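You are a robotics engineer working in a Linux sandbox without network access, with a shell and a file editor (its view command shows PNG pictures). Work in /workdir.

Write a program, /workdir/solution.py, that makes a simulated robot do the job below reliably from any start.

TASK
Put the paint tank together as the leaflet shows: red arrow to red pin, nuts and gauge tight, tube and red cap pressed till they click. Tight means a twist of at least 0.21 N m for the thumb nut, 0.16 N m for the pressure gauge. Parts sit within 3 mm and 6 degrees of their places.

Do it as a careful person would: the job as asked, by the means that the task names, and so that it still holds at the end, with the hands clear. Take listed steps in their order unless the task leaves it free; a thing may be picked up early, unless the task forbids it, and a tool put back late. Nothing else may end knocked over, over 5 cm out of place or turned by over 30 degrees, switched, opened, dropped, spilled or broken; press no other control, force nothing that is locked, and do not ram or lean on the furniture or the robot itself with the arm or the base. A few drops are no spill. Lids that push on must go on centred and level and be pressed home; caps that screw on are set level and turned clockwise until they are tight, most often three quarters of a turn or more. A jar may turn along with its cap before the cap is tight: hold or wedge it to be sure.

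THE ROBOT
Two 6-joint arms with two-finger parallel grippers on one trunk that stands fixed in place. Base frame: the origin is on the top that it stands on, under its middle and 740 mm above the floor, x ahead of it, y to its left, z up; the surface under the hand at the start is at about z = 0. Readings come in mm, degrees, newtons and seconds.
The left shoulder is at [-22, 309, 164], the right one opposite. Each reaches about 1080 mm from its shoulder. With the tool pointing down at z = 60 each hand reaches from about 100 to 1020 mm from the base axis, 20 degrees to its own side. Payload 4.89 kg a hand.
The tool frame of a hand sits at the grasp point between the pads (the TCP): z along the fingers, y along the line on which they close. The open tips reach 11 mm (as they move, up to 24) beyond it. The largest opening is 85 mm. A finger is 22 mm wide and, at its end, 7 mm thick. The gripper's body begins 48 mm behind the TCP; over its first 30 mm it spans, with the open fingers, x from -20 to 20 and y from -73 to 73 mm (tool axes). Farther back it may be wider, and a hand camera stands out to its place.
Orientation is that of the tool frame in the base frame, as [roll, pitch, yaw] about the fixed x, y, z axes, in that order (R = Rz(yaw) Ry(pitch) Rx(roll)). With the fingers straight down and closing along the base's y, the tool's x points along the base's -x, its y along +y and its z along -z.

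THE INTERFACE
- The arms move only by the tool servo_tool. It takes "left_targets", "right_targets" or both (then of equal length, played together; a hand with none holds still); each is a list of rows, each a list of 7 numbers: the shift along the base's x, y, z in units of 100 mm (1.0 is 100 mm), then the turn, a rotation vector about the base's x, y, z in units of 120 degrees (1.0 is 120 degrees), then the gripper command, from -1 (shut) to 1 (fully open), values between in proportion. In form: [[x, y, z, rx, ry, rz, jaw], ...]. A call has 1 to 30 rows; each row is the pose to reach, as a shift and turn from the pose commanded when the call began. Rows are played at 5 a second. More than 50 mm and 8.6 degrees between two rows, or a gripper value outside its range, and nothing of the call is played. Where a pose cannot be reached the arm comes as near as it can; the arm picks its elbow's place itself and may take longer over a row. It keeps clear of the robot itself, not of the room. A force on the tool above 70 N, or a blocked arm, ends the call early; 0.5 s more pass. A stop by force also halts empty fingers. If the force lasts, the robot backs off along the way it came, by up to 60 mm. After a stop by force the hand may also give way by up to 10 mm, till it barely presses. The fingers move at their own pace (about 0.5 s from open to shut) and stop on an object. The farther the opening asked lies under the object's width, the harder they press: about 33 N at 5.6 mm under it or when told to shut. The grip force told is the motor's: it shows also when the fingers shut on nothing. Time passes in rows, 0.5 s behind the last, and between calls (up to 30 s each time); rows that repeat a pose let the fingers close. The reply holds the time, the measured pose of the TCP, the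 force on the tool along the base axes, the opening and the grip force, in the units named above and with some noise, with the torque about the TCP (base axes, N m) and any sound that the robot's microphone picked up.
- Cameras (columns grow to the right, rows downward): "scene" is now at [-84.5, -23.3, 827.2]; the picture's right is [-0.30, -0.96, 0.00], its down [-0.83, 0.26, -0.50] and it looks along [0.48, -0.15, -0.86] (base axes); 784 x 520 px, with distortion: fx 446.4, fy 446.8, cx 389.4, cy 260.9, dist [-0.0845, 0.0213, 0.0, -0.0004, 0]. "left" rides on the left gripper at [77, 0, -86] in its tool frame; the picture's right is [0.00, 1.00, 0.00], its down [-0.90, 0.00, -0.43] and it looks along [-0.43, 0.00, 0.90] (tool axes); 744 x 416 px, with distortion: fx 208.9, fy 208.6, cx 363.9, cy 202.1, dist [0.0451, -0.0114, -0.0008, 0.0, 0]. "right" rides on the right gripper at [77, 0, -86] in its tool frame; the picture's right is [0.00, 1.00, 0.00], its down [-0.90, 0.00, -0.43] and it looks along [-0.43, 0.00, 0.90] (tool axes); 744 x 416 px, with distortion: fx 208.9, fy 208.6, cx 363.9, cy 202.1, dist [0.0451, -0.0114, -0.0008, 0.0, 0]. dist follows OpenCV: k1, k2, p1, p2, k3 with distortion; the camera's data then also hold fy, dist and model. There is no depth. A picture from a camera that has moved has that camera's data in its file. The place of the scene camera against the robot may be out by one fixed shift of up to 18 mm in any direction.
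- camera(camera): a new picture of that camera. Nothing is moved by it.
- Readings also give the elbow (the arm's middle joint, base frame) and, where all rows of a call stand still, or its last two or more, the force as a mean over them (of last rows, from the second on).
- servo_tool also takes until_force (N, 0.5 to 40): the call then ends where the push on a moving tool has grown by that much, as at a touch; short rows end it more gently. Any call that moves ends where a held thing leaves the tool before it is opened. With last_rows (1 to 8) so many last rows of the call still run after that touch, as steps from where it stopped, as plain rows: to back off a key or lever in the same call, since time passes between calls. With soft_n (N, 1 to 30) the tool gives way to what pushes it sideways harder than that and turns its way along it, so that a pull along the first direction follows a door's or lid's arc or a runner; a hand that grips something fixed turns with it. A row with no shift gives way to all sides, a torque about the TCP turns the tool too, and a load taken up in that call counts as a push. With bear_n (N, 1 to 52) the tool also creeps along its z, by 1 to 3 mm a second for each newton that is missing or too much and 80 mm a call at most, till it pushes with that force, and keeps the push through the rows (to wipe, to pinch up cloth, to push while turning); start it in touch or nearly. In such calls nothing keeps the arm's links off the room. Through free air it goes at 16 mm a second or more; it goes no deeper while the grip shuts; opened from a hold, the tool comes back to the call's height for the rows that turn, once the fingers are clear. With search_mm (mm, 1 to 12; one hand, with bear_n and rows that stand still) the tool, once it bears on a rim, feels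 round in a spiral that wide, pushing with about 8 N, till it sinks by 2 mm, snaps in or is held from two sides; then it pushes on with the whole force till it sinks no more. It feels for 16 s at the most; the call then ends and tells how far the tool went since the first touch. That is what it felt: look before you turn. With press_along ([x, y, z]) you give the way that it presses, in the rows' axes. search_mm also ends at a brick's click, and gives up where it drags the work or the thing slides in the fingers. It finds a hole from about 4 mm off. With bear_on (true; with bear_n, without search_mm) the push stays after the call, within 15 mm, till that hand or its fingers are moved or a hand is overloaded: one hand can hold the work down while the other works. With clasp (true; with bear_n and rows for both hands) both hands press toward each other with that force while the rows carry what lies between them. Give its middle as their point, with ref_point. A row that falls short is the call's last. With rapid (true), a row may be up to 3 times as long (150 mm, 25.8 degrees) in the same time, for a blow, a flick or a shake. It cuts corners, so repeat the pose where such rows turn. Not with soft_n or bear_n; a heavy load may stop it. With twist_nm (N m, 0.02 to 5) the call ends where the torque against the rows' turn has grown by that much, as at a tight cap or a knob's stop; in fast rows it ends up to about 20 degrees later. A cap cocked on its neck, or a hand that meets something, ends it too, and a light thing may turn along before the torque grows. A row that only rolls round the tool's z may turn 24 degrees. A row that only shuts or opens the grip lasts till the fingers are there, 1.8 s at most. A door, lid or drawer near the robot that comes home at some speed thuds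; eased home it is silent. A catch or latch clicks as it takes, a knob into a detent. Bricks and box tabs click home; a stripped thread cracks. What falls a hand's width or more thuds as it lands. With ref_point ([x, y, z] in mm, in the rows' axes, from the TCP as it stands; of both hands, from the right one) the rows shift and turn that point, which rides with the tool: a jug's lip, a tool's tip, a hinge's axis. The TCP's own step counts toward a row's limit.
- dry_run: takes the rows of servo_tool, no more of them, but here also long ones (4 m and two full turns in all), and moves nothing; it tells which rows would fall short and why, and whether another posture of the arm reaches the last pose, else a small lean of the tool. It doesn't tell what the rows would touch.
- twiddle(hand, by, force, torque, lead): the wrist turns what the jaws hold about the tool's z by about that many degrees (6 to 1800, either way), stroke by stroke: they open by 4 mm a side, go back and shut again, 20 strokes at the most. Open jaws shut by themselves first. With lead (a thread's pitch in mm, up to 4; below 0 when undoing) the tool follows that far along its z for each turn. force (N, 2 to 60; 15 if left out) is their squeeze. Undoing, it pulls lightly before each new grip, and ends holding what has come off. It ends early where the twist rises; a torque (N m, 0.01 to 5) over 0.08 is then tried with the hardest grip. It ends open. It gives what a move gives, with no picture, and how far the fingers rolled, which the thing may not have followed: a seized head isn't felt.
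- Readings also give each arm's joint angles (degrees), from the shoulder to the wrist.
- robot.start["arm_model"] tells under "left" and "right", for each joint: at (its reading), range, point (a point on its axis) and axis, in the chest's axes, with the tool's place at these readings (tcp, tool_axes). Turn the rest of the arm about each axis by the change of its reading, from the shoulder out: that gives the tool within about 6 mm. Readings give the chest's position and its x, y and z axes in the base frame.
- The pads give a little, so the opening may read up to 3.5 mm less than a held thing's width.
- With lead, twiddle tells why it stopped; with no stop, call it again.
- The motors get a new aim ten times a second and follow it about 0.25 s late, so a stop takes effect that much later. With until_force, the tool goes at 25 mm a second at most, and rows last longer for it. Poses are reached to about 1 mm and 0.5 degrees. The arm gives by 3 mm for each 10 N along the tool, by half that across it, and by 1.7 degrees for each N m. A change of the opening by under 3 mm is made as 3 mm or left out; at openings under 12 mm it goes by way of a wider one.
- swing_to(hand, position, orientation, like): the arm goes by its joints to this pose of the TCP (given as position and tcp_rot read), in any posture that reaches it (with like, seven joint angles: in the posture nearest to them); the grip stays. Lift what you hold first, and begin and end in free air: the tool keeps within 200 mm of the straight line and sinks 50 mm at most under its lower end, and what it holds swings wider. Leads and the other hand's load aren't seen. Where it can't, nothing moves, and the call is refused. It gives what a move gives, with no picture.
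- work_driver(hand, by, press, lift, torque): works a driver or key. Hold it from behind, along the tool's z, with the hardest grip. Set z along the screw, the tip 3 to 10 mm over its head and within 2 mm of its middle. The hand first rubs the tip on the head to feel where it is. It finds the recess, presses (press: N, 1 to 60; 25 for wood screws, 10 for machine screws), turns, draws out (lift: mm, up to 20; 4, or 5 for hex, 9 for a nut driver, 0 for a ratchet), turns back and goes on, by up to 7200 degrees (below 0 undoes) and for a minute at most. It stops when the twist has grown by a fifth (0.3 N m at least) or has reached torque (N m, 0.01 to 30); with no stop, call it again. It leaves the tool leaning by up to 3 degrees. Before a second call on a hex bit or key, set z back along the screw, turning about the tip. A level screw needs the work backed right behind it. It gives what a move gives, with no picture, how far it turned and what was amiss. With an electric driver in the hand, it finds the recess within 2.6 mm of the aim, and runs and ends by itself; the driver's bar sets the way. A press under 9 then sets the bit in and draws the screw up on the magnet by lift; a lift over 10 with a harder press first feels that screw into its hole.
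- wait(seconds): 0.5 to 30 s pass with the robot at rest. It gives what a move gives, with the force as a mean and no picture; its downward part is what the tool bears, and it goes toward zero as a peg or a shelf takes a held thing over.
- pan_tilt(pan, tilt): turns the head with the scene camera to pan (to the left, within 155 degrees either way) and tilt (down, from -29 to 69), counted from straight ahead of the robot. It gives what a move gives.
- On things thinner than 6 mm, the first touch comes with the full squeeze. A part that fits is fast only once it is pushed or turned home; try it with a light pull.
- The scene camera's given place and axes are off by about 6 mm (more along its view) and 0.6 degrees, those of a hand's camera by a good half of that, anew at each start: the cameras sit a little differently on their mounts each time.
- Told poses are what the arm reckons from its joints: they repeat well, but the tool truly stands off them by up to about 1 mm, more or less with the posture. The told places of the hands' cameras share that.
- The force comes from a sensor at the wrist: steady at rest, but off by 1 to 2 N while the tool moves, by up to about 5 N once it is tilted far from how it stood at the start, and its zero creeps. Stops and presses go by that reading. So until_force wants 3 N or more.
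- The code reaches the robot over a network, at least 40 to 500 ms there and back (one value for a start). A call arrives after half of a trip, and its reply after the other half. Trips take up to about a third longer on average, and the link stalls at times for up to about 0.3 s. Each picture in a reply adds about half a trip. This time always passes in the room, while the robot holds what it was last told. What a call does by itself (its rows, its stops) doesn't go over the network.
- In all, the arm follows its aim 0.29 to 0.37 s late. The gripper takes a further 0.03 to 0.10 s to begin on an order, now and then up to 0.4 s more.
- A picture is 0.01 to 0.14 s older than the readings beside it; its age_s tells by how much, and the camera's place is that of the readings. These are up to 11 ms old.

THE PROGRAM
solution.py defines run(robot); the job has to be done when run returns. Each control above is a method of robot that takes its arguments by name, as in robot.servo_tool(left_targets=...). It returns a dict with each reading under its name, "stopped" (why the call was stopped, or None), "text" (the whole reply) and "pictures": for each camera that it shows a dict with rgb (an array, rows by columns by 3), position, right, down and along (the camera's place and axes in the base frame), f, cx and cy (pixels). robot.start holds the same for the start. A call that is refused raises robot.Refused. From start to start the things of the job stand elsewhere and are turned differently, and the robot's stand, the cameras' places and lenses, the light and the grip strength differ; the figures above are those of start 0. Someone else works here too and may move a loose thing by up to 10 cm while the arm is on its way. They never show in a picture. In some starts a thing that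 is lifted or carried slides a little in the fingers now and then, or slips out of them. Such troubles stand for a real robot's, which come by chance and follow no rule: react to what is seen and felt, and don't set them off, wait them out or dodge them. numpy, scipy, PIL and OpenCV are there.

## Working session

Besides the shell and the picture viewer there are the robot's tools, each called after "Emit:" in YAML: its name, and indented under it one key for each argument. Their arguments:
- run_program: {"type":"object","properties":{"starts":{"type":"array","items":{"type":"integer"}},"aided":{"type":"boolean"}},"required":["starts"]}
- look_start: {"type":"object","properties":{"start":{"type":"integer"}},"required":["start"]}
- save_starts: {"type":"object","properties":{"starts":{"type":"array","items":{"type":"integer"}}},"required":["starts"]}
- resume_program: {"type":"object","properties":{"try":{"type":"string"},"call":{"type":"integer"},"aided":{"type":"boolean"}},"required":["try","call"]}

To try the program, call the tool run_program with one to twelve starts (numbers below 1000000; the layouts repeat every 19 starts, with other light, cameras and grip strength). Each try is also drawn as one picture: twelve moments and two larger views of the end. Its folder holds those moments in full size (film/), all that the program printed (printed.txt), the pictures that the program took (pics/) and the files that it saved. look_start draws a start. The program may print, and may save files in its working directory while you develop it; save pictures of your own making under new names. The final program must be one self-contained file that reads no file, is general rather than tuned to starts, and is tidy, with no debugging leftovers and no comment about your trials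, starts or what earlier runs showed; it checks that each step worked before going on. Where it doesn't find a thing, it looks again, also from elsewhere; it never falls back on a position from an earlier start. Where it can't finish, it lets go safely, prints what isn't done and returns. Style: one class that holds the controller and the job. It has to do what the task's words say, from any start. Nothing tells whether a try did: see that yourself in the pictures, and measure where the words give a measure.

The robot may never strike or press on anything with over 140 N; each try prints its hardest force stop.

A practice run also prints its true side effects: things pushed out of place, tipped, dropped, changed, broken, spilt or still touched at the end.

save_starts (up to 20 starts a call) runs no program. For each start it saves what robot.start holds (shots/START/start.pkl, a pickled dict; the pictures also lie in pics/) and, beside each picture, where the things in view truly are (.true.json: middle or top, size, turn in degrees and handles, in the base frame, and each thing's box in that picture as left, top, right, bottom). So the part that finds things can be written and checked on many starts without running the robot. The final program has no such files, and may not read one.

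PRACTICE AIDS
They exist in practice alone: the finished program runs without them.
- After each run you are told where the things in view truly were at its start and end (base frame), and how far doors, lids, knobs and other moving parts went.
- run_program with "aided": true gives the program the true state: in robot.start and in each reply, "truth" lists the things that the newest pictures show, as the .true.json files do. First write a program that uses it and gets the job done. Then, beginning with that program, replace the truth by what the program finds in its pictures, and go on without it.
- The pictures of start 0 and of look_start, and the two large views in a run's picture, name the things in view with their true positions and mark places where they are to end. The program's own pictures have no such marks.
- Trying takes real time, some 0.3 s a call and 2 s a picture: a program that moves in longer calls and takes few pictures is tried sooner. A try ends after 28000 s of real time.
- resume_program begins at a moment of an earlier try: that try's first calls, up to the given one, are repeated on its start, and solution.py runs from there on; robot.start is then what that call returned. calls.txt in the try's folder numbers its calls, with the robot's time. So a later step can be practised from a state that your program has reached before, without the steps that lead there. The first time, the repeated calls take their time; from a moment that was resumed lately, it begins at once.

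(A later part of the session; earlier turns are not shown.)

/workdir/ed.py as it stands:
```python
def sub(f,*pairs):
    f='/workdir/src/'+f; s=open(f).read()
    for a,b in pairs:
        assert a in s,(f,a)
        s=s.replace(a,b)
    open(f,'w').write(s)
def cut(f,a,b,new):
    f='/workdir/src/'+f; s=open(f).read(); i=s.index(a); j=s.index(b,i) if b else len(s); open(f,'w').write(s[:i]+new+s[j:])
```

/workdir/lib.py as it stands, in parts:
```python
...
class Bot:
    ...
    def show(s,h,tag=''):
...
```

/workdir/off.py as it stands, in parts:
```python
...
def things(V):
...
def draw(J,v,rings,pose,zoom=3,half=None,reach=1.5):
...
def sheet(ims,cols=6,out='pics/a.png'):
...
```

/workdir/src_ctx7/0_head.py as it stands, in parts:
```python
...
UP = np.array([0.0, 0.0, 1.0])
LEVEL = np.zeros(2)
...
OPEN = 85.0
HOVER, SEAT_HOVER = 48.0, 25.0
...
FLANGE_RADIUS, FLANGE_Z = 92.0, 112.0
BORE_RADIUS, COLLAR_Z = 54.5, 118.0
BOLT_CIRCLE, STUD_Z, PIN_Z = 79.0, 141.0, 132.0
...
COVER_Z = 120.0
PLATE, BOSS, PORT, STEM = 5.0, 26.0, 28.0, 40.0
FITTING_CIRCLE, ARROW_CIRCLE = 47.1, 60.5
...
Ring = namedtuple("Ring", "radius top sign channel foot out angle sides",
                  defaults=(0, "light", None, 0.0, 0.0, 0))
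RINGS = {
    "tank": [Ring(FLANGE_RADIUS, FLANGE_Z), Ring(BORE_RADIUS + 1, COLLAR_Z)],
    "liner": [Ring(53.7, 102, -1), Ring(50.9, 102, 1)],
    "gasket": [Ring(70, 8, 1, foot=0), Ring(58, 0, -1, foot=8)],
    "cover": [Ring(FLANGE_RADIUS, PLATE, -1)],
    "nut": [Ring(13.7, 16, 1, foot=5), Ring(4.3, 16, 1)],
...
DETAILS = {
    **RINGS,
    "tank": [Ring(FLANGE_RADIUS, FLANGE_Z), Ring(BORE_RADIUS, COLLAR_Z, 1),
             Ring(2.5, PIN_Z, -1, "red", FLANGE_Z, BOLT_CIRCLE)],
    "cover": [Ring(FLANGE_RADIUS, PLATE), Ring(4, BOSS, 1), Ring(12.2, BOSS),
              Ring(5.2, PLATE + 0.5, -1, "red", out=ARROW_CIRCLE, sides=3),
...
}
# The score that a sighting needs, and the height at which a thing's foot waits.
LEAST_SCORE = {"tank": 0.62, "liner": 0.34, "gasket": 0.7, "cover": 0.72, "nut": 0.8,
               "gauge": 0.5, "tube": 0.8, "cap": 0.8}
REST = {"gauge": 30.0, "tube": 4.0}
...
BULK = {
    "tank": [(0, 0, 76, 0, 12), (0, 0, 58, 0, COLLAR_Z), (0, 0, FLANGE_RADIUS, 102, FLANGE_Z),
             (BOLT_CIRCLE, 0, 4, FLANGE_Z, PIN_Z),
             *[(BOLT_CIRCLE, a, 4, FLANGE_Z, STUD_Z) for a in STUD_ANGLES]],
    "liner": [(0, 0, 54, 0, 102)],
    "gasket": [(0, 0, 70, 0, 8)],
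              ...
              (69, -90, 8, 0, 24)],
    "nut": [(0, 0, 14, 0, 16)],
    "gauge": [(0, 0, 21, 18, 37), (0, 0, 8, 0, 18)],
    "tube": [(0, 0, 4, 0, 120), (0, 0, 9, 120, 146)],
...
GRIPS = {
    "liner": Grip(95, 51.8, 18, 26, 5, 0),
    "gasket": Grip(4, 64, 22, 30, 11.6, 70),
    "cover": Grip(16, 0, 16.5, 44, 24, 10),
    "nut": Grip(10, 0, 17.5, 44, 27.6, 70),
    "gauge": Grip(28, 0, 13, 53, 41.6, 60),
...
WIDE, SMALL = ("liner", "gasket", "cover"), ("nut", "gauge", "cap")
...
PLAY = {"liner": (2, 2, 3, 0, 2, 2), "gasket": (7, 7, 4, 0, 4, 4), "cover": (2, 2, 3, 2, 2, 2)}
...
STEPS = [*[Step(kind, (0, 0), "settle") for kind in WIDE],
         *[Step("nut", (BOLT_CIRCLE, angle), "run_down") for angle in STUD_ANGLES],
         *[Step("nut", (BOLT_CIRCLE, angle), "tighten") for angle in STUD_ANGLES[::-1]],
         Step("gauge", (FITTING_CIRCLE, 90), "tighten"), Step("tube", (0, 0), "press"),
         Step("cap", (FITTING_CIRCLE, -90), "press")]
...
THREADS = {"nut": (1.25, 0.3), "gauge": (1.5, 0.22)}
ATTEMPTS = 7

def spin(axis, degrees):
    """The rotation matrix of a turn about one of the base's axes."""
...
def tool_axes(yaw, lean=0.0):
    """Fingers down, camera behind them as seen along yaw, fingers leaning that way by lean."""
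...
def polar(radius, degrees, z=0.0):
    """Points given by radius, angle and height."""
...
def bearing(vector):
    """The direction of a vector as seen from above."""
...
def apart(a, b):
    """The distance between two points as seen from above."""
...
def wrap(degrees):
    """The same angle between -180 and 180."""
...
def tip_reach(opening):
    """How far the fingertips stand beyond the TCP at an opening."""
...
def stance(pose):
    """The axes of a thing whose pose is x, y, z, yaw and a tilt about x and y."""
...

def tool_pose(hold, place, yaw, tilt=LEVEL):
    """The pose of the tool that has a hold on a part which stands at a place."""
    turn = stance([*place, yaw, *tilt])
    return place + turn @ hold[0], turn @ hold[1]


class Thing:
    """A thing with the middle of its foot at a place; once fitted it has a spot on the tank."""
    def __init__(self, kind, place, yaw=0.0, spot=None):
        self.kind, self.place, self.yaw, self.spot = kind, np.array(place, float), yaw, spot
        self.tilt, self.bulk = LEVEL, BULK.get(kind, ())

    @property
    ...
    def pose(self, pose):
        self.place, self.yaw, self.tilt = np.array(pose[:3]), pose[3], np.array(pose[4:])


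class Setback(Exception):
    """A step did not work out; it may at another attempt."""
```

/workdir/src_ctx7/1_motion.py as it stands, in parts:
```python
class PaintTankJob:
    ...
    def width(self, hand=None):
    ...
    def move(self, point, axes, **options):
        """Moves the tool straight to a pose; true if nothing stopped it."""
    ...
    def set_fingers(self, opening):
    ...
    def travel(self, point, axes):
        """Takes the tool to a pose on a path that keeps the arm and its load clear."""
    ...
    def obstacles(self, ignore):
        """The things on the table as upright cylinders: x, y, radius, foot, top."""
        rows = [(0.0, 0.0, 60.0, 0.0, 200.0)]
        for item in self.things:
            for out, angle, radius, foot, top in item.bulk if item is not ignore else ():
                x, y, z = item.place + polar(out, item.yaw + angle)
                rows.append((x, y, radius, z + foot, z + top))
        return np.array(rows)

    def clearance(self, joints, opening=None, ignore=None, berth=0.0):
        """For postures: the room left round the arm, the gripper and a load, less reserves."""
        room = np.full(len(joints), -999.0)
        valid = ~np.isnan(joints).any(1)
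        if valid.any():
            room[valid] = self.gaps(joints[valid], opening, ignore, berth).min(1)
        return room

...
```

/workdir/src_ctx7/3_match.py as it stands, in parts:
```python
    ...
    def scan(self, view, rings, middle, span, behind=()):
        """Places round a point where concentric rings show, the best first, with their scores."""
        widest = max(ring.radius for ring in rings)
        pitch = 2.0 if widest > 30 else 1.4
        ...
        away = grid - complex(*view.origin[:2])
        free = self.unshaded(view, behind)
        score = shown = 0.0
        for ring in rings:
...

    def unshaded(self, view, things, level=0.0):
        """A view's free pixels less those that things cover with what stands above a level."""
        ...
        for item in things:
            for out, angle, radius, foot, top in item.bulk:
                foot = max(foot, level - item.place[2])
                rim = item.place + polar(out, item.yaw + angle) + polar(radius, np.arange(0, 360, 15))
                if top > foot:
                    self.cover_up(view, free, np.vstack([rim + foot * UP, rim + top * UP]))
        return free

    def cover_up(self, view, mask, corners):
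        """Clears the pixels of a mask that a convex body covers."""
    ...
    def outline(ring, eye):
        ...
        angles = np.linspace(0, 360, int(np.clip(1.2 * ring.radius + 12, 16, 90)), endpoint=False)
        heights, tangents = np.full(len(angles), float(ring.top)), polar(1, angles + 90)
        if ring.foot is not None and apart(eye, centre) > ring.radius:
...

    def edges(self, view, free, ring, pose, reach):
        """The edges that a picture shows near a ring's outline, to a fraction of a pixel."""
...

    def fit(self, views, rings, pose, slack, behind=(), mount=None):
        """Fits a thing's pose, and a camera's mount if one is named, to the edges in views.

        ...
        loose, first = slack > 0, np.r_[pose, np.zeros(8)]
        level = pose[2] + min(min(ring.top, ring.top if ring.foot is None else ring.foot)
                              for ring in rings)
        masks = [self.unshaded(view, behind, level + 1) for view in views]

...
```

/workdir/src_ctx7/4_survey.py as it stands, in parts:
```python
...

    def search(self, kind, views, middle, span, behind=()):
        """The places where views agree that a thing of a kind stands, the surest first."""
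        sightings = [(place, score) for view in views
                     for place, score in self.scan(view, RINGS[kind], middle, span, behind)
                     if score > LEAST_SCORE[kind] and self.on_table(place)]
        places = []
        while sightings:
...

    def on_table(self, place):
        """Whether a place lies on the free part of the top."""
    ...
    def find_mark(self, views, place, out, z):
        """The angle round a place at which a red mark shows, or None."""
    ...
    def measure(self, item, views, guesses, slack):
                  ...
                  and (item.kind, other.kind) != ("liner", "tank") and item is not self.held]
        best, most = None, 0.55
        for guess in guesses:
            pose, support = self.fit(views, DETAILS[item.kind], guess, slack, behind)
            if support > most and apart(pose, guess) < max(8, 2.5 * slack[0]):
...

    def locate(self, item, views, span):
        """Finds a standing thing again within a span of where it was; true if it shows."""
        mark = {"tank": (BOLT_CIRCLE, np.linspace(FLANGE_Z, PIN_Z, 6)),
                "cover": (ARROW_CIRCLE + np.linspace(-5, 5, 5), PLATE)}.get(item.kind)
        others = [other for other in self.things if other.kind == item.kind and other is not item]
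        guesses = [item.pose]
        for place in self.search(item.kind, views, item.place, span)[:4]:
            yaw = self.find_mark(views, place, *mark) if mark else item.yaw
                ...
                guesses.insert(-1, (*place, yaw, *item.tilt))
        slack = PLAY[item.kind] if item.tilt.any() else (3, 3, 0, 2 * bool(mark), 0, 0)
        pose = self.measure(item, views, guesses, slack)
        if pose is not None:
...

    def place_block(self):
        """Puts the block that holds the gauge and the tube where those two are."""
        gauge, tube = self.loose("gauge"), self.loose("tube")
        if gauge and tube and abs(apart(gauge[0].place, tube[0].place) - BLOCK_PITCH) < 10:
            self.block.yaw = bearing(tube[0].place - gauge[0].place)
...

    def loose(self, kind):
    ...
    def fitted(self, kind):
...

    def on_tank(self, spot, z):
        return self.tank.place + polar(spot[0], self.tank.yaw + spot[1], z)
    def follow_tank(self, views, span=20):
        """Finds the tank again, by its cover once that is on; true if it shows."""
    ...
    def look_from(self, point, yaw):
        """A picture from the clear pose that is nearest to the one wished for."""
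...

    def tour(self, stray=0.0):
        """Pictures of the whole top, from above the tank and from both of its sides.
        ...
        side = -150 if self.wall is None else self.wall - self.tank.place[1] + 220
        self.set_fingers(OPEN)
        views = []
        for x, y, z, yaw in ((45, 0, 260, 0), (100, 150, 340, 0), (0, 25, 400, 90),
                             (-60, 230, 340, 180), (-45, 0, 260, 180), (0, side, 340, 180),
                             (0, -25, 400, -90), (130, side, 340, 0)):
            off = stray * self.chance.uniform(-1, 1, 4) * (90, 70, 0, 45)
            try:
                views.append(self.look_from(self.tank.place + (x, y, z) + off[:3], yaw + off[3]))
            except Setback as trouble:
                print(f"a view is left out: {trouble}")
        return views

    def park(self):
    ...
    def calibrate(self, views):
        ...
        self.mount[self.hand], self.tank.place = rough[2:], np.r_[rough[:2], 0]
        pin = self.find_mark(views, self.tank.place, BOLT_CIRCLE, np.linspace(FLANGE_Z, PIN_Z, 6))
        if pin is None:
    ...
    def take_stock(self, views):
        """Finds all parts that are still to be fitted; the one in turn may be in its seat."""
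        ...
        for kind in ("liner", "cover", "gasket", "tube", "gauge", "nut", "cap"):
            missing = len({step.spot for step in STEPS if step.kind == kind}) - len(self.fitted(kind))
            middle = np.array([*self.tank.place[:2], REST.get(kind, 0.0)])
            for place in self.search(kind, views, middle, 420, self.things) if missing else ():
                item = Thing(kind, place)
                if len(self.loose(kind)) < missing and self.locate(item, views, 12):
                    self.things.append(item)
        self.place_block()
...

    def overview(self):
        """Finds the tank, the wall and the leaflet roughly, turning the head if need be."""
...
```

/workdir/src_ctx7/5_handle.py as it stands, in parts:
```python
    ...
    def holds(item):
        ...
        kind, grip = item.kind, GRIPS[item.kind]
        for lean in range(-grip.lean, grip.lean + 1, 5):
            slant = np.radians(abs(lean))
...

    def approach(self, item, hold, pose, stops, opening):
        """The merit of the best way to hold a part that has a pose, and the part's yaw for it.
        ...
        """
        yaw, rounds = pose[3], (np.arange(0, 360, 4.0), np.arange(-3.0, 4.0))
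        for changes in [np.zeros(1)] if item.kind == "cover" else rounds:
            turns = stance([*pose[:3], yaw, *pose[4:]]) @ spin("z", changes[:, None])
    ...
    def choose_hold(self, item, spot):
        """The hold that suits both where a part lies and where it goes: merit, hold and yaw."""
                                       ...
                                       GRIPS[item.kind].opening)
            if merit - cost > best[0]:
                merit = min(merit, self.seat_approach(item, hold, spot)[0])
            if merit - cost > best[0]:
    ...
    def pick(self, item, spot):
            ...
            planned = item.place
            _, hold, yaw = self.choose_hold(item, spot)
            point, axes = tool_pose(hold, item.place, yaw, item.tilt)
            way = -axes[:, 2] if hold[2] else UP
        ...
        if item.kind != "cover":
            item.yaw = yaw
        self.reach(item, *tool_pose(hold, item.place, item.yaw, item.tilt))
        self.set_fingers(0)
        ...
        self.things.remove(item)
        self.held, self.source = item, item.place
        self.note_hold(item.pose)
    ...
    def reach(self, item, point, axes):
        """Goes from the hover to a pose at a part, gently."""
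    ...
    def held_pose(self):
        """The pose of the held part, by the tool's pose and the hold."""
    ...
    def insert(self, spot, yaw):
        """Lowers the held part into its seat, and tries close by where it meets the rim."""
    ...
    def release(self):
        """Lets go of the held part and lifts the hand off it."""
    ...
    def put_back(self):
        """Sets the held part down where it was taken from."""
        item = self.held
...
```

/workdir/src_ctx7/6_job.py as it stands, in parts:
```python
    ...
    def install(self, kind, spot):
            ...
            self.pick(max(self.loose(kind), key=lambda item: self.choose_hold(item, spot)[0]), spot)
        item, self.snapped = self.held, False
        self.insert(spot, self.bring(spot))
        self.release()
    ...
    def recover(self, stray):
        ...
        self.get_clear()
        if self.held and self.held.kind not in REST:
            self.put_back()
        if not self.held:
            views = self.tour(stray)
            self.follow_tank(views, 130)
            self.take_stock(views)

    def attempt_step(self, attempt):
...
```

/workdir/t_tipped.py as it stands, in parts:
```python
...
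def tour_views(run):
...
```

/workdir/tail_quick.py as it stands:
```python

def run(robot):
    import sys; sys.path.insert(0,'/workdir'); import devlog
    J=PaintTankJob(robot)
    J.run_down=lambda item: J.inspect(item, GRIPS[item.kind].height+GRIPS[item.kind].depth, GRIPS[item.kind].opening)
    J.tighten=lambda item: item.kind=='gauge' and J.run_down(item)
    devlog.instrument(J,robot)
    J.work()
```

```bash
cd /workdir && cat > /tmp/e.py <<'E'
from ed import *
sub('0_head.py',
('''# The score that a sighting needs''','''# For a part that has fallen: what shows of it from any side, the blob that it makes from afar,
# and the tilts at which it may come to rest.
Fallen = namedtuple("Fallen", "rings blob tilts")
FALLEN = {
    **{kind: Fallen(DETAILS[kind], RINGS[kind], (0, 12)) for kind in ("liner", "gasket", "cover")},
    "nut": Fallen([*RINGS["nut"], Ring(7, 5, -1, "warm", 0)], [Ring(11, 12, 1)], (0, 37, 90, 180)),
    "gauge": Fallen([*RINGS["gauge"], Ring(4.5, 14, -1, "warm", 0)], [Ring(19, 20, 1)], (49, 90, 180)),
    "tube": Fallen([Ring(9, 140, -1, "warm", 122), Ring(3.5, 120, foot=0)], [Ring(9, 9, -1, "warm")],
                   (88,)),
    "cap": Fallen([*RINGS["cap"], Ring(4, 0, 1)], [Ring(13, 14, -1, "red")], (0, 90, 180)),
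}
# The score that a sighting needs'''),
('''    "nut": [(0, 0, 14, 0, 16)],
    "gauge": [(0, 0, 21, 18, 37), (0, 0, 8, 0, 18)],''','''    "nut": [(0, 0, 7, 0, 5), (0, 0, 14, 5, 16)],
    "gauge": [(0, 0, 4, 0, 20), (0, 0, 21, 20, 37)],'''),
('ATTEMPTS = 7','ATTEMPTS = 9'),
('''        self.tilt, self.bulk = LEVEL, BULK.get(kind, ())
''','''        self.tilt, self.bulk, self.rings = LEVEL, BULK.get(kind, ()), DETAILS.get(kind)
'''),
('''pose[3], np.array(pose[4:])
''','''pose[3], np.array(pose[4:])

    @property
    def tipped(self):
        """The angle by which it has tipped over; 0 if it stands or merely leans."""
        angle = np.hypot(*self.tilt)
        return angle * (angle > 25)

    @property
    def ground(self):
        """The point under a part's grip on the surface that bears it."""
        grip = self.place + GRIPS[self.kind].height * stance(self.pose)[:, 2]
        return np.r_[grip[:2], self.columns()[:, 3].min()]

    def columns(self):
        """Upright cylinders that hold the thing as it lies: x, y, radius, foot, top."""
        axes, rows = stance(self.pose), []
        cos, sin = abs(axes[2, 2]), np.hypot(*axes[:2, 2])
        for out, angle, radius, foot, top in self.bulk:
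            count = 1 + int((top - foot) * sin / 12)
            half = (top - foot) / count / 2
            rise = half * cos + radius * sin
            rows += [(x, y, radius + half * sin, z - rise, z + rise) for x, y, z in
                     self.place + polar(out, angle, foot + half * np.arange(1, 2 * count, 2)) @ axes.T]
        return np.array(rows)


def lying(kind, ground, tilt):
    """The pose of a part that rests with a tilt on a surface, its grip over a point of that."""
    item = Thing(kind, ground, bearing(tilt))
    item.tilt = tilt
    item.place += ground - item.ground
    return item.pose
'''))
cut('1_motion.py','        rows = [(0.0, 0.0, 60.0','    def clearance','''        return np.vstack([(0, 0, 60, 0, 200),
                          *[item.columns() for item in self.things if item is not ignore]])

''')
sub('3_match.py',('free = self.unshaded(view, behind)','free = self.unshaded(view, behind, middle[2])'),
('def unshaded(self, view, things, level=0.0)','def unshaded(self, view, things, level)'),
('''            for out, angle, radius, foot, top in item.bulk:
                foot = max(foot, level - item.place[2])
                rim = item.place + polar(out, item.yaw + angle) + polar(radius, np.arange(0, 360, 15))
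                if top > foot:
                    self.cover_up(view, free, np.vstack([rim + foot * UP, rim + top * UP]))
''','''            for x, y, radius, foot, top in item.columns():
                rim = (x, y, 0) + polar(radius, np.arange(0, 360, 15))
                if top > level + 0.5:
                    self.cover_up(view, free, np.vstack([rim + max(foot, level) * UP, rim + top * UP]))
'''),
('''        level = pose[2] + min(min(ring.top, ring.top if ring.foot is None else ring.foot)
                              for ring in rings)
''','''        level = pose[2] + min(height * stance(pose)[2, 2] for ring in rings
                              for height in (ring.top, ring.foot) if height is not None)
'''))
cut('3_match.py','        heights, tangents = np.full','    def edges','''        if ring.foot is None:
            return centre + polar(ring.radius, angles, ring.top), polar(1, angles + 90), polar(1, angles)
        toward, away = bearing(eye - centre), apart(eye, centre)
        half = np.degrees(np.arccos(ring.radius / max(away, ring.radius)))
        facing, length = np.abs(wrap(angles - toward)) < half, max(ring.top - ring.foot, 0)
        count = int(length * away / np.linalg.norm(eye - centre) / 2) * (half > 0)
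        pieces = ((angles[facing != (eye[2] > ring.top)], ring.top, 1),
                  (angles[facing != (eye[2] < ring.foot)], ring.foot, -1),
                  (toward + np.tile([-half, half], count),
                   np.repeat(np.linspace(ring.foot, ring.top, count + 2)[1:-1], 2), 0))
        return np.hstack([(centre + polar(ring.radius, a, z), polar(abs(end), a + 90, 1 - abs(end)),
                           polar(1, a, end * (length > 0))) for a, z, end in pieces])

''')
sub('4_survey.py',
('''    def search(self, kind, views, middle, span, behind=()):
        """The places where views agree that a thing of a kind stands, the surest first."""
        sightings = [(place, score) for view in views
                     for place, score in self.scan(view, RINGS[kind], middle, span, behind)
                     if score > LEAST_SCORE[kind] and self.on_table(place)]
''','''    def search(self, kind, views, middle, span, behind=(), fallen=False):
        """The places where views agree that a thing of a kind stands or lies, the surest first."""
        rings, share = (FALLEN[kind].blob, 0.6) if fallen else (RINGS[kind], 1)
        sightings = [(place, score) for view in views
                     for place, score in self.scan(view, rings, middle, span, behind)
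                     if score > share * LEAST_SCORE[kind] and self.on_table(place)]
'''),
('''        best, most = None, 0.55
        for guess in guesses:
            pose, support = self.fit(views, DETAILS[item.kind], guess, slack, behind)''','''        best, most = None, 0.4 if item.tipped else 0.55
        for guess in guesses:
            pose, support = self.fit(views, item.rings, guess, slack, behind)'''),
('''        for place in self.search(item.kind, views, item.place, span)[:4]:''','''        for place in () if item.tipped else self.search(item.kind, views, item.place, span)[:4]:'''),
('''        slack = PLAY[item.kind] if item.tilt.any() else (3, 3, 0, 2 * bool(mark), 0, 0)
''','''        leans = item.kind in WIDE and item.tilt.any()
        slack = PLAY[item.kind] if leans else (3, 3, 0, 2 * bool(mark), 0, 0)
'''),
('''        gauge, tube = self.loose("gauge"), self.loose("tube")
''','''        gauge, tube = ([item for item in self.loose(kind) if not item.tipped] for kind in REST)
'''),
('''        self.set_fingers(OPEN)
        views = []
        for x, y, z, yaw in ((45, 0, 260, 0), (100, 150, 340, 0), (0, 25, 400, 90),
                             (-60, 230, 340, 180), (-45, 0, 260, 180), (0, side, 340, 180),
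                             (0, -25, 400, -90), (130, side, 340, 0)):
            off = stray * self.chance.uniform(-1, 1, 4) * (90, 70, 0, 45)
            try:
                views.append(self.look_from(self.tank.place + (x, y, z) + off[:3], yaw + off[3]))
            except Setback as trouble:
                print(f"a view is left out: {trouble}")
        return views
''','''        stops = np.array([(45, 0, 260, 0), (100, 150, 340, 0), (0, 25, 400, 90), (-60, 230, 340, 180),
                          (-45, 0, 260, 180), (0, side, 340, 180), (0, -25, 400, -90),
                          (130, side, 340, 0)])
        return self.looks(self.tank.place,
                          stops + stray * self.chance.uniform(-1, 1, stops.shape) * (90, 70, 0, 45))
'''),
('''    def tour(self, stray=0.0):''','''    def looks(self, place, stops):
        """Pictures from stops that are given as x, y, z from a place and yaw."""
        self.set_fingers(OPEN)
        views = []
        for *offset, yaw in stops:
            try:
                views.append(self.look_from(place + offset, yaw))
            except Setback as trouble:
                print(f"a view is left out: {trouble}")
        return views

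    def tour(self, stray=0.0):'''),
('''            missing = len({step.spot for step in STEPS if step.kind == kind}) - len(self.fitted(kind))
            middle = np.array([*self.tank.place[:2], REST.get(kind, 0.0)])
            for place in self.search(kind, views, middle, 420, self.things) if missing else ():
                item = Thing(kind, place)
                if len(self.loose(kind)) < missing and self.locate(item, views, 12):
''','''            middle = np.array([*self.tank.place[:2], REST.get(kind, 0.0)])
            for place in self.search(kind, views, middle, 420, self.things) if self.lacks(kind) else ():
                item = Thing(kind, place)
                if self.lacks(kind) and self.locate(item, views, 12):
'''),
('''    def on_tank(self, spot, z):''','''    def lacks(self, kind):
        """Whether the leaflet shows more parts of a kind than have been found."""
        needed = {step.spot for step in STEPS if step.kind == kind}
        return len(self.loose(kind) + self.fitted(kind)) < len(needed)

    def on_tank(self, spot, z):'''),
('''    def overview(self):''','''    def lie_of(self, kind, views, ground):
        """How well views bear out a fallen part over a point of a surface, and how it then lies."""
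        fits = []
        for angle in FALLEN[kind].tilts:
            headings = 1 if angle in (0, 180) else 36 if kind == "tube" else 8
            for tilt in polar(angle, np.arange(headings) * 360 / headings)[:, :2]:
                guess, play = lying(kind, ground, tilt), 4 * (headings > 1)
                if kind == "cover":
                    guess[3] = self.find_mark(views, guess[:3], *MARKS[kind]) or 0
                pose, support = self.fit(views, FALLEN[kind].rings, guess,
                                         (6, 6, play / 2, 2 * (kind == "cover"), play, play), self.things)
                fits.append((support + 0.05 * (play == 0) + 0.02 * (angle == 0), pose))
        return max(fits, key=lambda fit: fit[0])

    def seek_fallen(self, kind, views):
        """Looks for a part that may lie any way up, on the table or on the cover."""
        surfaces = [(0, 420)] + [(COVER_Z + PLATE, 70)] * len(self.fitted("cover"))
        fits = [self.lie_of(kind, views, ground) for z, span in surfaces for ground in
                self.search(kind, views, self.tank.place + z * UP, span, self.things, fallen=True)[:3]]
        support, pose = max(fits, key=lambda fit: fit[0], default=(0, None))
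        if support < 0.35:
            return
        item = Thing(kind, pose[:3])
        item.pose = pose
        ground = item.ground * (1, 1, 0) + UP * (COVER_Z + PLATE) * (item.ground[2] > COLLAR_Z)
        close = self.looks(ground, [(0, 0, 110 + 90 * (kind in WIDE), yaw) for yaw in (0, 110, -110)])
        support, item.pose = self.lie_of(kind, close or views, ground)
        if support > 0.45:
            item.rings = FALLEN[kind].rings if item.tipped else item.rings
            self.things.append(item)

    def overview(self):'''),
('''        mark = {"tank": (BOLT_CIRCLE, np.linspace(FLANGE_Z, PIN_Z, 6)),
                "cover": (ARROW_CIRCLE + np.linspace(-5, 5, 5), PLATE)}.get(item.kind)
''','''        mark = MARKS.get(item.kind)
'''),
('self.tank.place, BOLT_CIRCLE, np.linspace(FLANGE_Z, PIN_Z, 6))','self.tank.place, *MARKS["tank"])'))
sub('0_head.py',('''# For a part that has fallen''','''# The radii and heights at which the red pin and the red arrow show.
MARKS = {"tank": (BOLT_CIRCLE, np.linspace(FLANGE_Z, PIN_Z, 6)),
         "cover": (ARROW_CIRCLE + np.linspace(-5, 5, 5), PLATE)}
# For a part that has fallen'''))
cut('5_handle.py','        for lean in range(-grip.lean','    def approach','''        up = spin("x", -item.tipped) @ UP
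        height = (item.place - item.ground)[2] + grip.height * up[2] if item.tipped else grip.height
        yaws = (90, -90) if grip.out or kind == "cover" or item.tipped else (90,)
        ways = [(yaw, lean) for lean in range(-grip.lean, grip.lean + 1, 5) for yaw in yaws]
        for yaw, lean in [(-90, 130)] if item.tipped > 150 else ways:
            axes = spin("y", 3 * (kind == "liner")) @ tool_axes(yaw, lean)
            corner = np.abs(up @ axes) @ (11, 0, tip_reach(grip.width) - grip.depth)
            point = (grip.out, 0, grip.height) + up * max(corner + 2 - height, 0) - grip.depth * axes[:, 2]
            cost = 0.06 * abs(lean) + 0.05 * max(lean, 0) + 3 * (kind == "tube" and lean < -15)
            if up @ axes[:, 2] < -0.3:
                yield cost, (point, axes, False)
                if abs(lean) > 15 and (kind not in REST or item.tipped):
                    yield cost + 0.2, (point, axes, True)

''')
sub('5_handle.py',
('''        for changes in [np.zeros(1)] if item.kind == "cover" else rounds:''','''        for changes in [np.zeros(1)] if self.fixed_yaw(item.kind, pose) is not None else rounds:'''),
('''        yaw, rounds = pose[3], (np.arange(0, 360, 4.0), np.arange(-3.0, 4.0))
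''','''        yaw = self.grip_yaw(item.kind, pose, pose[3])
        free = item.kind != "cover" and not on_side(pose)
'''),
('''[np.zeros(1)] if self.fixed_yaw(item.kind, pose) is not None else rounds:''','''(np.arange(0, 360, 4.0), np.arange(-3.0, 4.0)) if free else [np.zeros(1)]:'''),
('''        yaw = self.grip_yaw(item.kind, pose, pose[3])
''','''        yaw = bearing(pose[4:]) if on_side(pose) else pose[3]
'''),
('''            if merit - cost > best[0]:
                merit = min(''','''            if merit - cost > best[0] and not upside_down(hold):
                merit = min('''),
('''            _, hold, yaw = self.choose_hold(item, spot)
''','''            merit, hold, yaw = self.choose_hold(item, spot)
            if merit < -25:
                raise Setback(f"the hand has no room at the {item.kind}")
'''),
('''            item.yaw = yaw
        self.reach(''','''            item.yaw = bearing(item.tilt) if on_side(item.pose) else yaw
        self.reach('''),
('self.held, self.source = item, item.place','self.held, self.source = item, item.ground'),
)
cut('5_handle.py','''        """Sets the held part down where''',None,'''        """Sets the held part down where it was taken from; on its side if it is upside down."""
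        item = self.held
        if not item:
            return
        tilts = polar(90, np.arange(0, 360, 15))[:, :2] if upside_down(self.hold) else [LEVEL]
        poses = [lying(item.kind, self.source, tilt) for tilt in tilts]
        ways = [self.approach(item, (*self.hold[:2], False), pose, (0, HOVER), self.width())
                for pose in poses]
        (_, yaw), pose = max(zip(ways, poses), key=lambda option: option[0])
        point, axes = tool_pose(self.hold, pose[:3], yaw, pose[4:])
        self.travel(point + HOVER * UP, axes)
        self.move(point, axes, step=3, until_force=4)
        self.held_pose()
        self.release()
''')
sub('0_head.py',('''def tool_pose(''','''def on_side(pose):
    """Whether a part with a pose lies on its side."""
    return 25 < np.hypot(*pose[4:]) < 150


def upside_down(hold):
    """Whether a hold has the tool come from a part's foot."""
    return hold[1][2, 2] > 0.4


def tool_pose('''))
sub('6_job.py',
('''        item, self.snapped = self.held, False
''','''        if upside_down(self.hold):
            raise Setback(f"the {kind} is upside down")
        item, self.snapped = self.held, False
        item.rings = DETAILS[kind]
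'''),
('''        if self.held and self.held.kind not in REST:
            self.put_back()
        if not self.held:
            views = self.tour(stray)
            self.follow_tank(views, 130)
            self.take_stock(views)
''','''        if self.held and (self.held.kind not in REST or upside_down(self.hold)):
            self.put_back()
        if self.held:
            return
        kind, views = self.steps[0].kind, self.tour(stray)
        known = [item.place for item in self.loose(kind) if not item.tipped]
        self.follow_tank(views, 130)
        self.take_stock(views)
        for item in self.loose(kind) if kind in ("nut", "cap") else ():
            if all(apart(item.place, place) > 5 for place in known):
                self.things.remove(item)
        if self.lacks(kind):
            self.seek_fallen(kind, views)
'''))
E
python /tmp/e.py && ./mk.sh tail_quick.py && python smoke.py
cat > t_fall.py <<'E'
from t_tipped import *
import time
def redo(J):
    for t in J.things+[J.held]:
        if t: t.bulk=BULK.get(t.kind,()); t.rings=DETAILS.get(t.kind)
def describe(kind,pose):
    it=Thing(kind,pose[:3]); it.pose=pose; c=pose[:3]+stance(pose)[:,2]*max(b[4] for b in it.bulk)/2
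    return '%s tilt %.0f head %.0f'%(c,np.hypot(*pose[4:]),bearing(stance(pose)[:,2]))
if __name__=='__main__':
    ims=[]
    for run in ('runs/028_start40','runs/028_start45'):
        J,V=tour_views(run); redo(J); J.take_stock(V)
        print([(t.kind,*t.place[:2].round().astype(int).tolist()) for t in J.things])
        for t in things(V):
            k=[k for k in GRIPS if k in t['name']]
            if t['tilt']>5 and k:
                k=k[0]; print(run,k,t['centre'],t['tilt'],t['yaw']); keep=J.things
                J.things=[x for x in keep if not(x.kind==k and apart(x.place,t['centre'])<30)]
                t0=time.time(); best=(0,None)
                for g in J.search(k,V,J.tank.place,420,J.things,fallen=True)[:4]:
                    s,p=J.lie_of(k,V,g); print('   ',g,'%.2f'%s,describe(k,p),'%.0fs'%(time.time()-t0))
                    if s>best[0]: best=s,p
                if best[0]: ims+=[cv2.resize(draw(J,v,FALLEN[k].rings,best[1]),(230,230)) for v in V]
                J.things=keep
    sheet(ims,8)
E
python t_fall.py
```

```text
smoke ok
[('tank', 328, -244), ('liner', 454, -433), ('cover', 415, -33), ('gasket', 303, -439), ('tube', 475, -563), ('gauge', 406, -570), ('nut', 450, -170), ('nut', 468, -224), ('nut', 499, -173), ('cap', 252, 67), ('block', 441, -567)]
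runs/028_start40 nut [363.0, -125.0, 14.0] 82 -160.0
    [453.7 120.2   0. ] 0.48 [455.3 131.6   8. ] tilt 180 head -90 14s
    [258.8  45.8   0. ] 0.84 [251.6  62.5   9.5] tilt 132 head 52 25s
    [302.2 119.7   0. ] 0.46 [302.1 131.4   8. ] tilt 180 head -90 38s
    [ 362.2 -124.8    0. ] 0.74 [ 362.8 -124.6   13.3] tilt 83 head 115 48s
runs/028_start40 cap [253.0, 65.0, 10.0] 180 -128.0
    [253.1  67.3   0. ] 1.04 [252.5  66.4  10. ] tilt 180 head -90 4s
    [256.4  51.2   0. ] 1.04 [252.5  66.3  10. ] tilt 180 head -90 8s
    [301.9 126.8   0. ] 0.47 [300.7 142.9   2.8] tilt 34 head 81 13s
    [ 710.7 -551.5    0. ] 0.38 [ 748.6 -588.6  -34.8] tilt 79 head -96 16s
[('tank', 328, -144), ('cover', 434, 77), ('gasket', 247, -376), ('nut', 297, 38), ('nut', 511, -190), ('nut', 233, -9), ('nut', 160, 19), ('block', 171, 1)]
runs/028_start45 liner [388.0, -319.0, 60.0] 13 -144.0
    [ 391.6 -307.7    0. ] 0.95 [ 388.4 -318.2   60. ] tilt 13 head 69 3s
    [ 392.6 -331.7    0. ] 0.95 [ 388.4 -318.2   60. ] tilt 13 head 69 5s
runs/028_start45 gauge [421.0, -400.0, 15.0] 49 -148.0
    [ 505.7 -190.3    0. ] 0.32 [ 524.5 -177.1    4.8] tilt 67 head -1 10s
    [299.2  32.4   0. ] 0.23 [303.3  45.8  -3.2] tilt 102 head -153 21s
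    [310.7 213.6   0. ] 0.31 [311.4 219.9   6.7] tilt 44 head 87 33s
    [237.5 -13.2   0. ] 0.64 [219.8 -12.4  17.5] tilt 137 head 50 42s
runs/028_start45 tube [70.0, 141.0, 7.0] 88 -156.0
    [ 47.  200.5   0. ] 0.96 [ 67.4 145.8   5.7] tilt 90 head 112 15s
    [ 415.9 -385.4    0. ] 0.30 [ 363.4 -366.8   23.3] tilt 94 head -19 32s
```

```bash
cd /workdir && cat > /tmp/e.py <<'E'
from ed import *
sub('3_match.py',('''        level = pose[2] + min(height * stance(pose)[2, 2] for ring in rings
                              for height in (ring.top, ring.foot) if height is not None)
''','''        axis = stance(pose)[:, 2]
        level = pose[2] + min(height * axis[2] - ring.radius * np.hypot(*axis[:2]) for ring in rings
                              for height in (ring.top, ring.foot) if height is not None)
'''))
E
python /tmp/e.py && ./mk.sh tail_quick.py && python t_fall.py
```

```text
[('tank', 328, -244), ('liner', 454, -433), ('cover', 415, -33), ('gasket', 303, -439), ('tube', 475, -563), ('gauge', 406, -570), ('nut', 450, -170), ('nut', 468, -224), ('nut', 499, -173), ('cap', 252, 67), ('block', 441, -567)]
runs/028_start40 nut [363.0, -125.0, 14.0] 82 -160.0
    [453.7 120.2   0. ] 0.48 [455.3 131.6   8. ] tilt 180 head -90 15s
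    [258.8  45.8   0. ] 0.56 [253.6  57.6   6.1] tilt 38 head -1 26s
    [302.2 119.7   0. ] 0.46 [302.1 131.4   8. ] tilt 180 head -90 41s
    [ 362.2 -124.8    0. ] 0.72 [ 362.9 -124.3   14. ] tilt 84 head 116 51s
runs/028_start40 cap [253.0, 65.0, 10.0] 180 -128.0
    [253.1  67.3   0. ] 1.04 [252.5  66.4  10. ] tilt 180 head -90 5s
    [256.4  51.2   0. ] 1.04 [252.5  66.3  10. ] tilt 180 head -90 9s
    [301.9 126.8   0. ] 0.47 [300.7 142.9   2.8] tilt 34 head 81 15s
    [ 710.7 -551.5    0. ] 0.38 [ 748.6 -588.6  -34.8] tilt 79 head -96 18s
[('tank', 328, -144), ('cover', 434, 77), ('gasket', 247, -376), ('nut', 297, 38), ('nut', 511, -190), ('nut', 233, -9), ('nut', 160, 19), ('block', 171, 1)]
runs/028_start45 liner [388.0, -319.0, 60.0] 13 -144.0
    [ 391.6 -307.7    0. ] 0.95 [ 388.4 -318.2   60. ] tilt 13 head 69 3s
    [ 392.6 -331.7    0. ] 0.95 [ 388.4 -318.2   60. ] tilt 13 head 69 6s
runs/028_start45 gauge [421.0, -400.0, 15.0] 49 -148.0
    [ 505.7 -190.3    0. ] 0.35 [ 532.1 -198.7  -14.8] tilt 69 head -1 12s
    [299.2  32.4   0. ] 0.17 [294.6  41.   18.5] tilt 180 head -90 22s
    [310.7 213.6   0. ] 0.31 [311.4 219.9   6.7] tilt 44 head 87 36s
    [237.5 -13.2   0. ] 0.30 [234.   -8.2  18.5] tilt 180 head -90 45s
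runs/028_start45 tube [70.0, 141.0, 7.0] 88 -156.0
    [ 47.  200.5   0. ] 0.96 [ 67.4 145.8   5.7] tilt 90 head 112 17s
    [ 415.9 -385.4    0. ] 0.29 [ 365.5 -380.8   17.1] tilt 93 head -2 35s
```

View /workdir/pics/a.png

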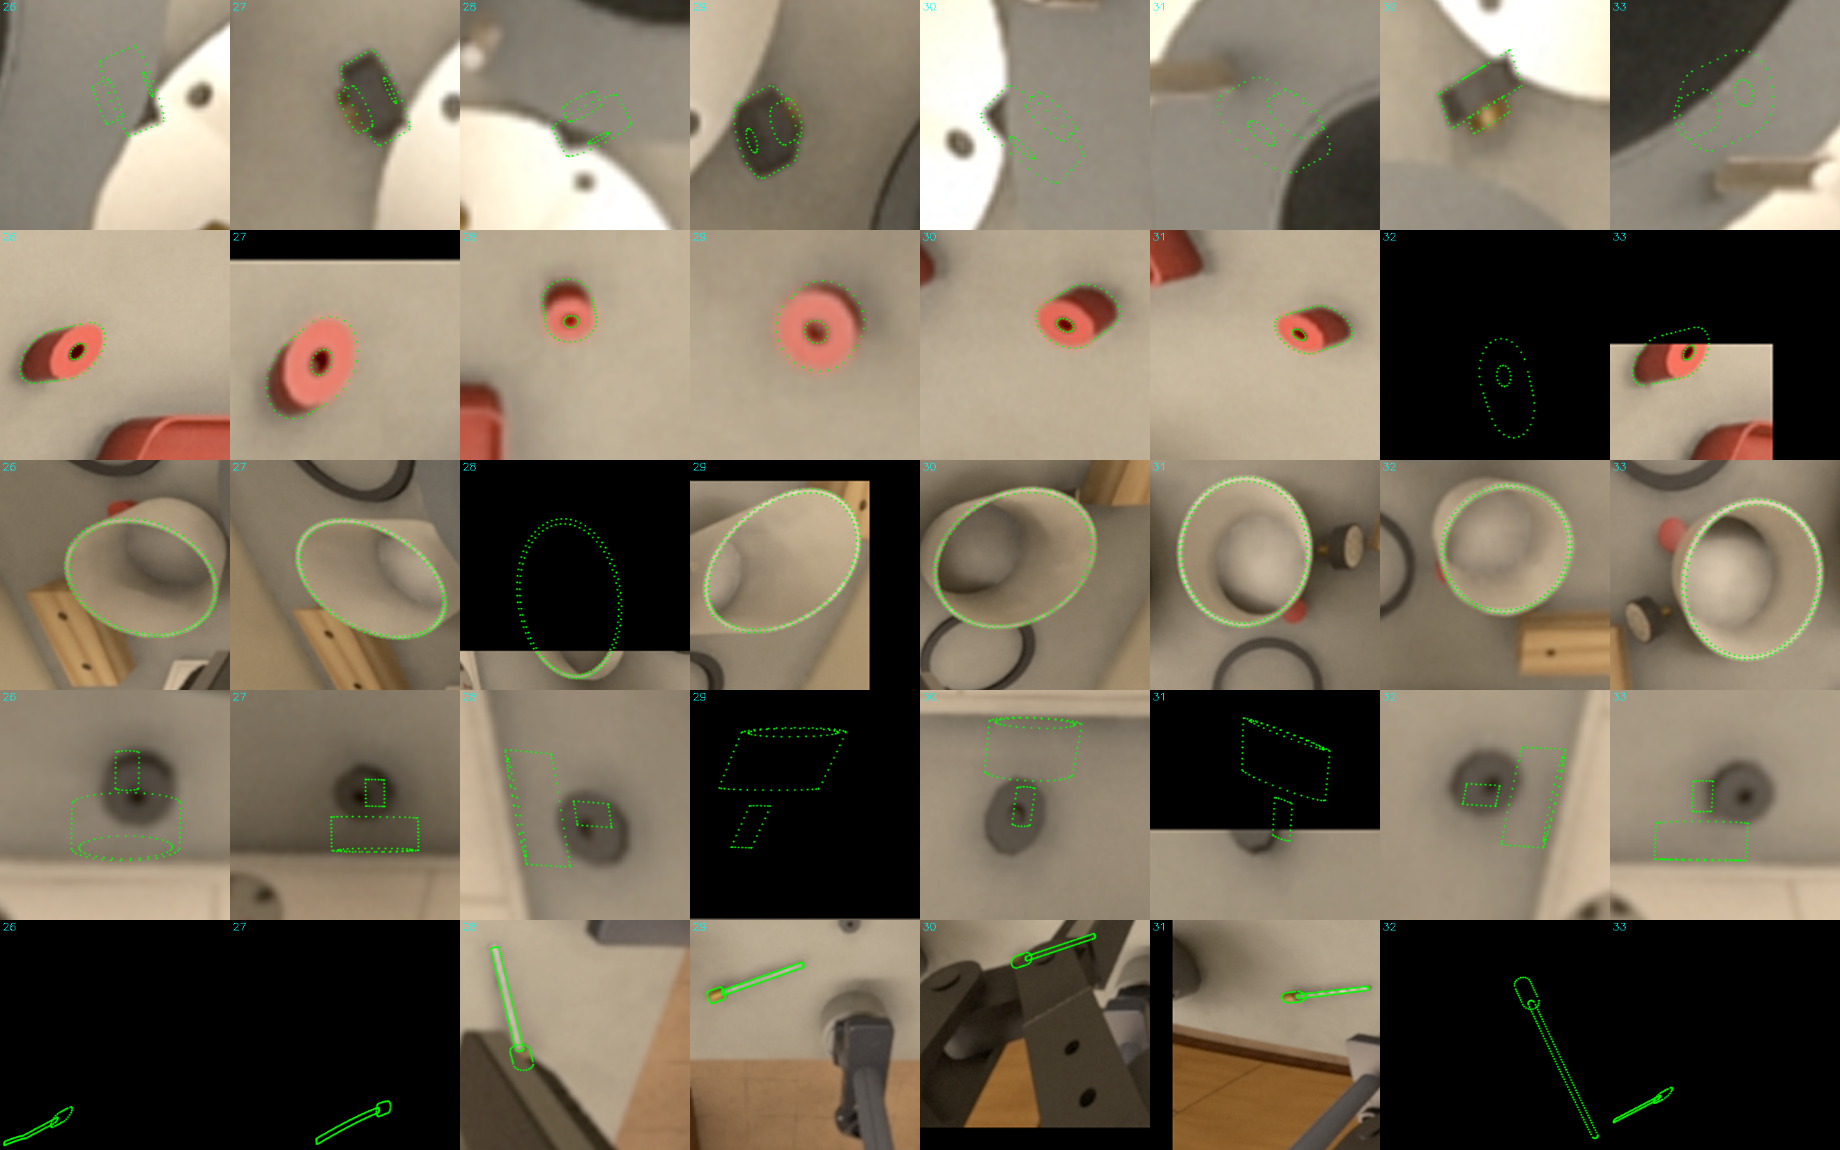

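```bash
cd /workdir && cat > /tmp/t.py <<'E'
import sys; sys.path.insert(0,'/workdir')
from t_fall import *
for run,k,c in (('runs/028_start40','nut',(363,-125)),('runs/028_start45','gauge',(428,-405)),('runs/028_start45','tube',(48,196))):
    J,V=tour_views(run); redo(J); J.take_stock(V)
    if k=='gauge': J.things.append(Thing('liner',(385,-330,5)))
    for b in {'nut':[[Ring(11,12,1)],[Ring(12,12,1)]],'gauge':[[Ring(19,20,1)],[Ring(21,20,1)],[Ring(17,20,1)]],'tube':[[Ring(9,9,-1,'warm')]]}[k]:
        print(k,b[0].radius)
        for v in V:
            print('   ',' '.join(('*%.2f*' if apart(p,c)<15 else '%.2f')%s for p,s in J.scan(v,b,J.tank.place,420,J.things) if J.on_table(p)))
E
python /tmp/t.py
```

```text
nut 11
    0.73 0.71 0.69
    *0.89* 0.79 0.74 0.72
    0.77 0.77
    *0.93* 0.79 0.66 0.63 0.61 0.61 *0.61* 0.61
    0.74 0.72 0.71 0.68 0.67 0.66 0.65 0.63 0.62 0.62 0.62
    0.82 0.82 0.80 0.74 0.73 0.73 0.73 0.67
    *0.82* 0.81 0.81
    0.76 0.74
nut 12
    0.72 0.72 0.68 0.65
    *0.93* 0.76 0.73 0.72
    0.77 0.77 0.74
    *0.97* 0.76 0.66 0.65 0.61 0.61 0.61
    0.73 0.69 0.69 0.68 0.65 0.64 0.64 0.63 0.62 0.61
    0.84 0.83 0.82 0.75 0.74 0.73 0.70 0.68
    *0.88* 0.81 0.80
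    0.78 0.76 0.75
gauge 19
    0.81 0.80 0.73 0.73 0.62 0.62 0.62 0.62 0.61
    0.82 0.71 0.70 0.69 0.66 0.63 0.61
    0.79 0.76 0.64
    0.72 0.61 0.58 0.57 0.54 0.51 0.51
    0.80 0.79 0.74 0.72 0.72 0.63 0.60 0.56 0.56 0.55 0.54 0.53
    0.74 0.73 0.73 0.68 0.62 0.62 0.61 0.61
    0.81 0.75
    0.81 0.72 0.70 0.66 0.66
gauge 21
    0.72 0.70 0.70 0.69 0.66 0.61 0.60 0.58 0.58 0.58
    0.73 0.66 0.65 0.61 0.60 0.60
    0.71 0.67 0.59
    0.69 0.60 0.56 0.52 0.51 0.48
    0.74 0.73 0.73 0.72 0.71 0.61 0.61 0.60 0.58 0.55 0.54 0.50
    0.74 0.71 0.70 0.68 0.67 0.66 0.62 0.61
    0.75 0.75
    0.74 0.71 0.70 0.66
gauge 17
    0.90 0.84 0.73 0.73 0.64 0.63 0.63 0.62 0.62 0.62
    0.82 0.81 0.73 0.71 0.70
    0.78 0.76 0.67
    0.69 0.65 0.61 0.56 0.56 0.55 0.54 0.52
    0.88 0.85 0.75 0.71 0.70 0.62 0.62 0.61 0.58 0.57 0.57 0.55
    0.74 0.72 0.71 0.68 0.65 0.61 0.61
    0.80
    0.82 0.70 0.70 0.68 0.68
tube 9
    0.38 0.30 0.29 0.29 0.28 0.28 0.27 0.26 0.26 0.25 0.25 0.24
    0.30 0.29 0.28 0.26 0.25 0.25 0.25 0.24 0.23 0.23 0.22
    0.27 0.23 0.21 0.21 0.20 0.20
    *0.78* 0.40 0.37 0.34 0.33 0.31 0.27 0.24 0.24 0.22 0.21 0.20
    0.44 0.36 0.35 0.34 0.32 0.28 0.25 0.25 0.24 0.23 0.23 0.23
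    *0.72* 0.50 0.38 0.34 0.34 0.32 0.30 0.29 0.28 0.27 0.26 0.25
    0.29 0.28 0.28 0.26 0.23 0.23 0.22 0.20
    0.34 0.31 0.28 0.26 0.26 0.25 0.24 0.23 0.22 0.22
```

```bash
cd /workdir && cat > /tmp/t.py <<'E'
import sys; sys.path.insert(0,'/workdir')
from t_fall import *
for run,k,c in (('runs/028_start40','nut',(363,-125)),('runs/028_start45','gauge',(428,-405))):
    J,V=tour_views(run); redo(J); J.take_stock(V)
    for b in {'nut':[[Ring(12,12,-1,'dark')]],'gauge':[[Ring(19,20,-1,'dark')],[Ring(21,20,-1,'dark')]]}[k]:
        print(k,b[0].radius)
        for v in V:
            v.dark=-v.light
            print('   ',' '.join(('*%.2f*(%d,%d)' if apart(p,c)<20 else '%.2f(%d,%d)')%(s,*p[:2]) for p,s in J.scan(v,b,J.tank.place,420,J.things)[:7] if J.on_table(p)))
E
python /tmp/t.py
```

```text
nut 12
    0.53(452,128) 0.52(300,125)
    *0.82*(361,-124) 0.56(717,-602)
    0.58(452,127)
    *0.89*(361,-123) 0.37(318,120) 0.37(304,120)
    0.49(301,125) 0.47(455,122) 0.47(451,-179) 0.39(385,117) 0.39(416,117)
    0.62(449,-183) 0.61(-16,128) 0.58(500,-187) 0.57(469,-236)
    0.65(708,-549) *0.64*(363,-126)
    
gauge 19
    0.52(307,214) 0.48(440,216) 0.43(295,30) 0.42(352,214)
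    0.53(711,-419) 0.52(690,-424)
    0.55(397,-298)
    0.39(461,-499) 0.37(369,-384) 0.35(488,-443)
    0.52(453,214) 0.50(317,214) 0.47(338,-331) 0.44(305,32) 0.42(422,214) 0.41(349,214) 0.40(443,-433)
    0.62(-96,136) 0.60(-110,84) *0.60*(419,-389) 0.55(312,214) 0.48(379,214)
    
    *0.55*(415,-389) 0.54(446,217) 0.54(310,216)
gauge 21
    0.44(310,212) 0.43(434,214) 0.38(415,-314) 0.38(410,-260)
    0.50(711,-417)
    0.56(395,-300)
    0.36(462,-501) 0.33(490,-442)
    0.48(451,212) 0.46(319,212) 0.44(336,-335) 0.38(415,212) 0.38(353,212) 0.37(391,212) 0.37(304,35)
    0.61(-112,85) 0.60(-98,138) *0.52*(419,-391) 0.50(314,214) 0.46(-97,190)
    
    0.57(417,-387) 0.51(312,215) 0.50(444,215)
```

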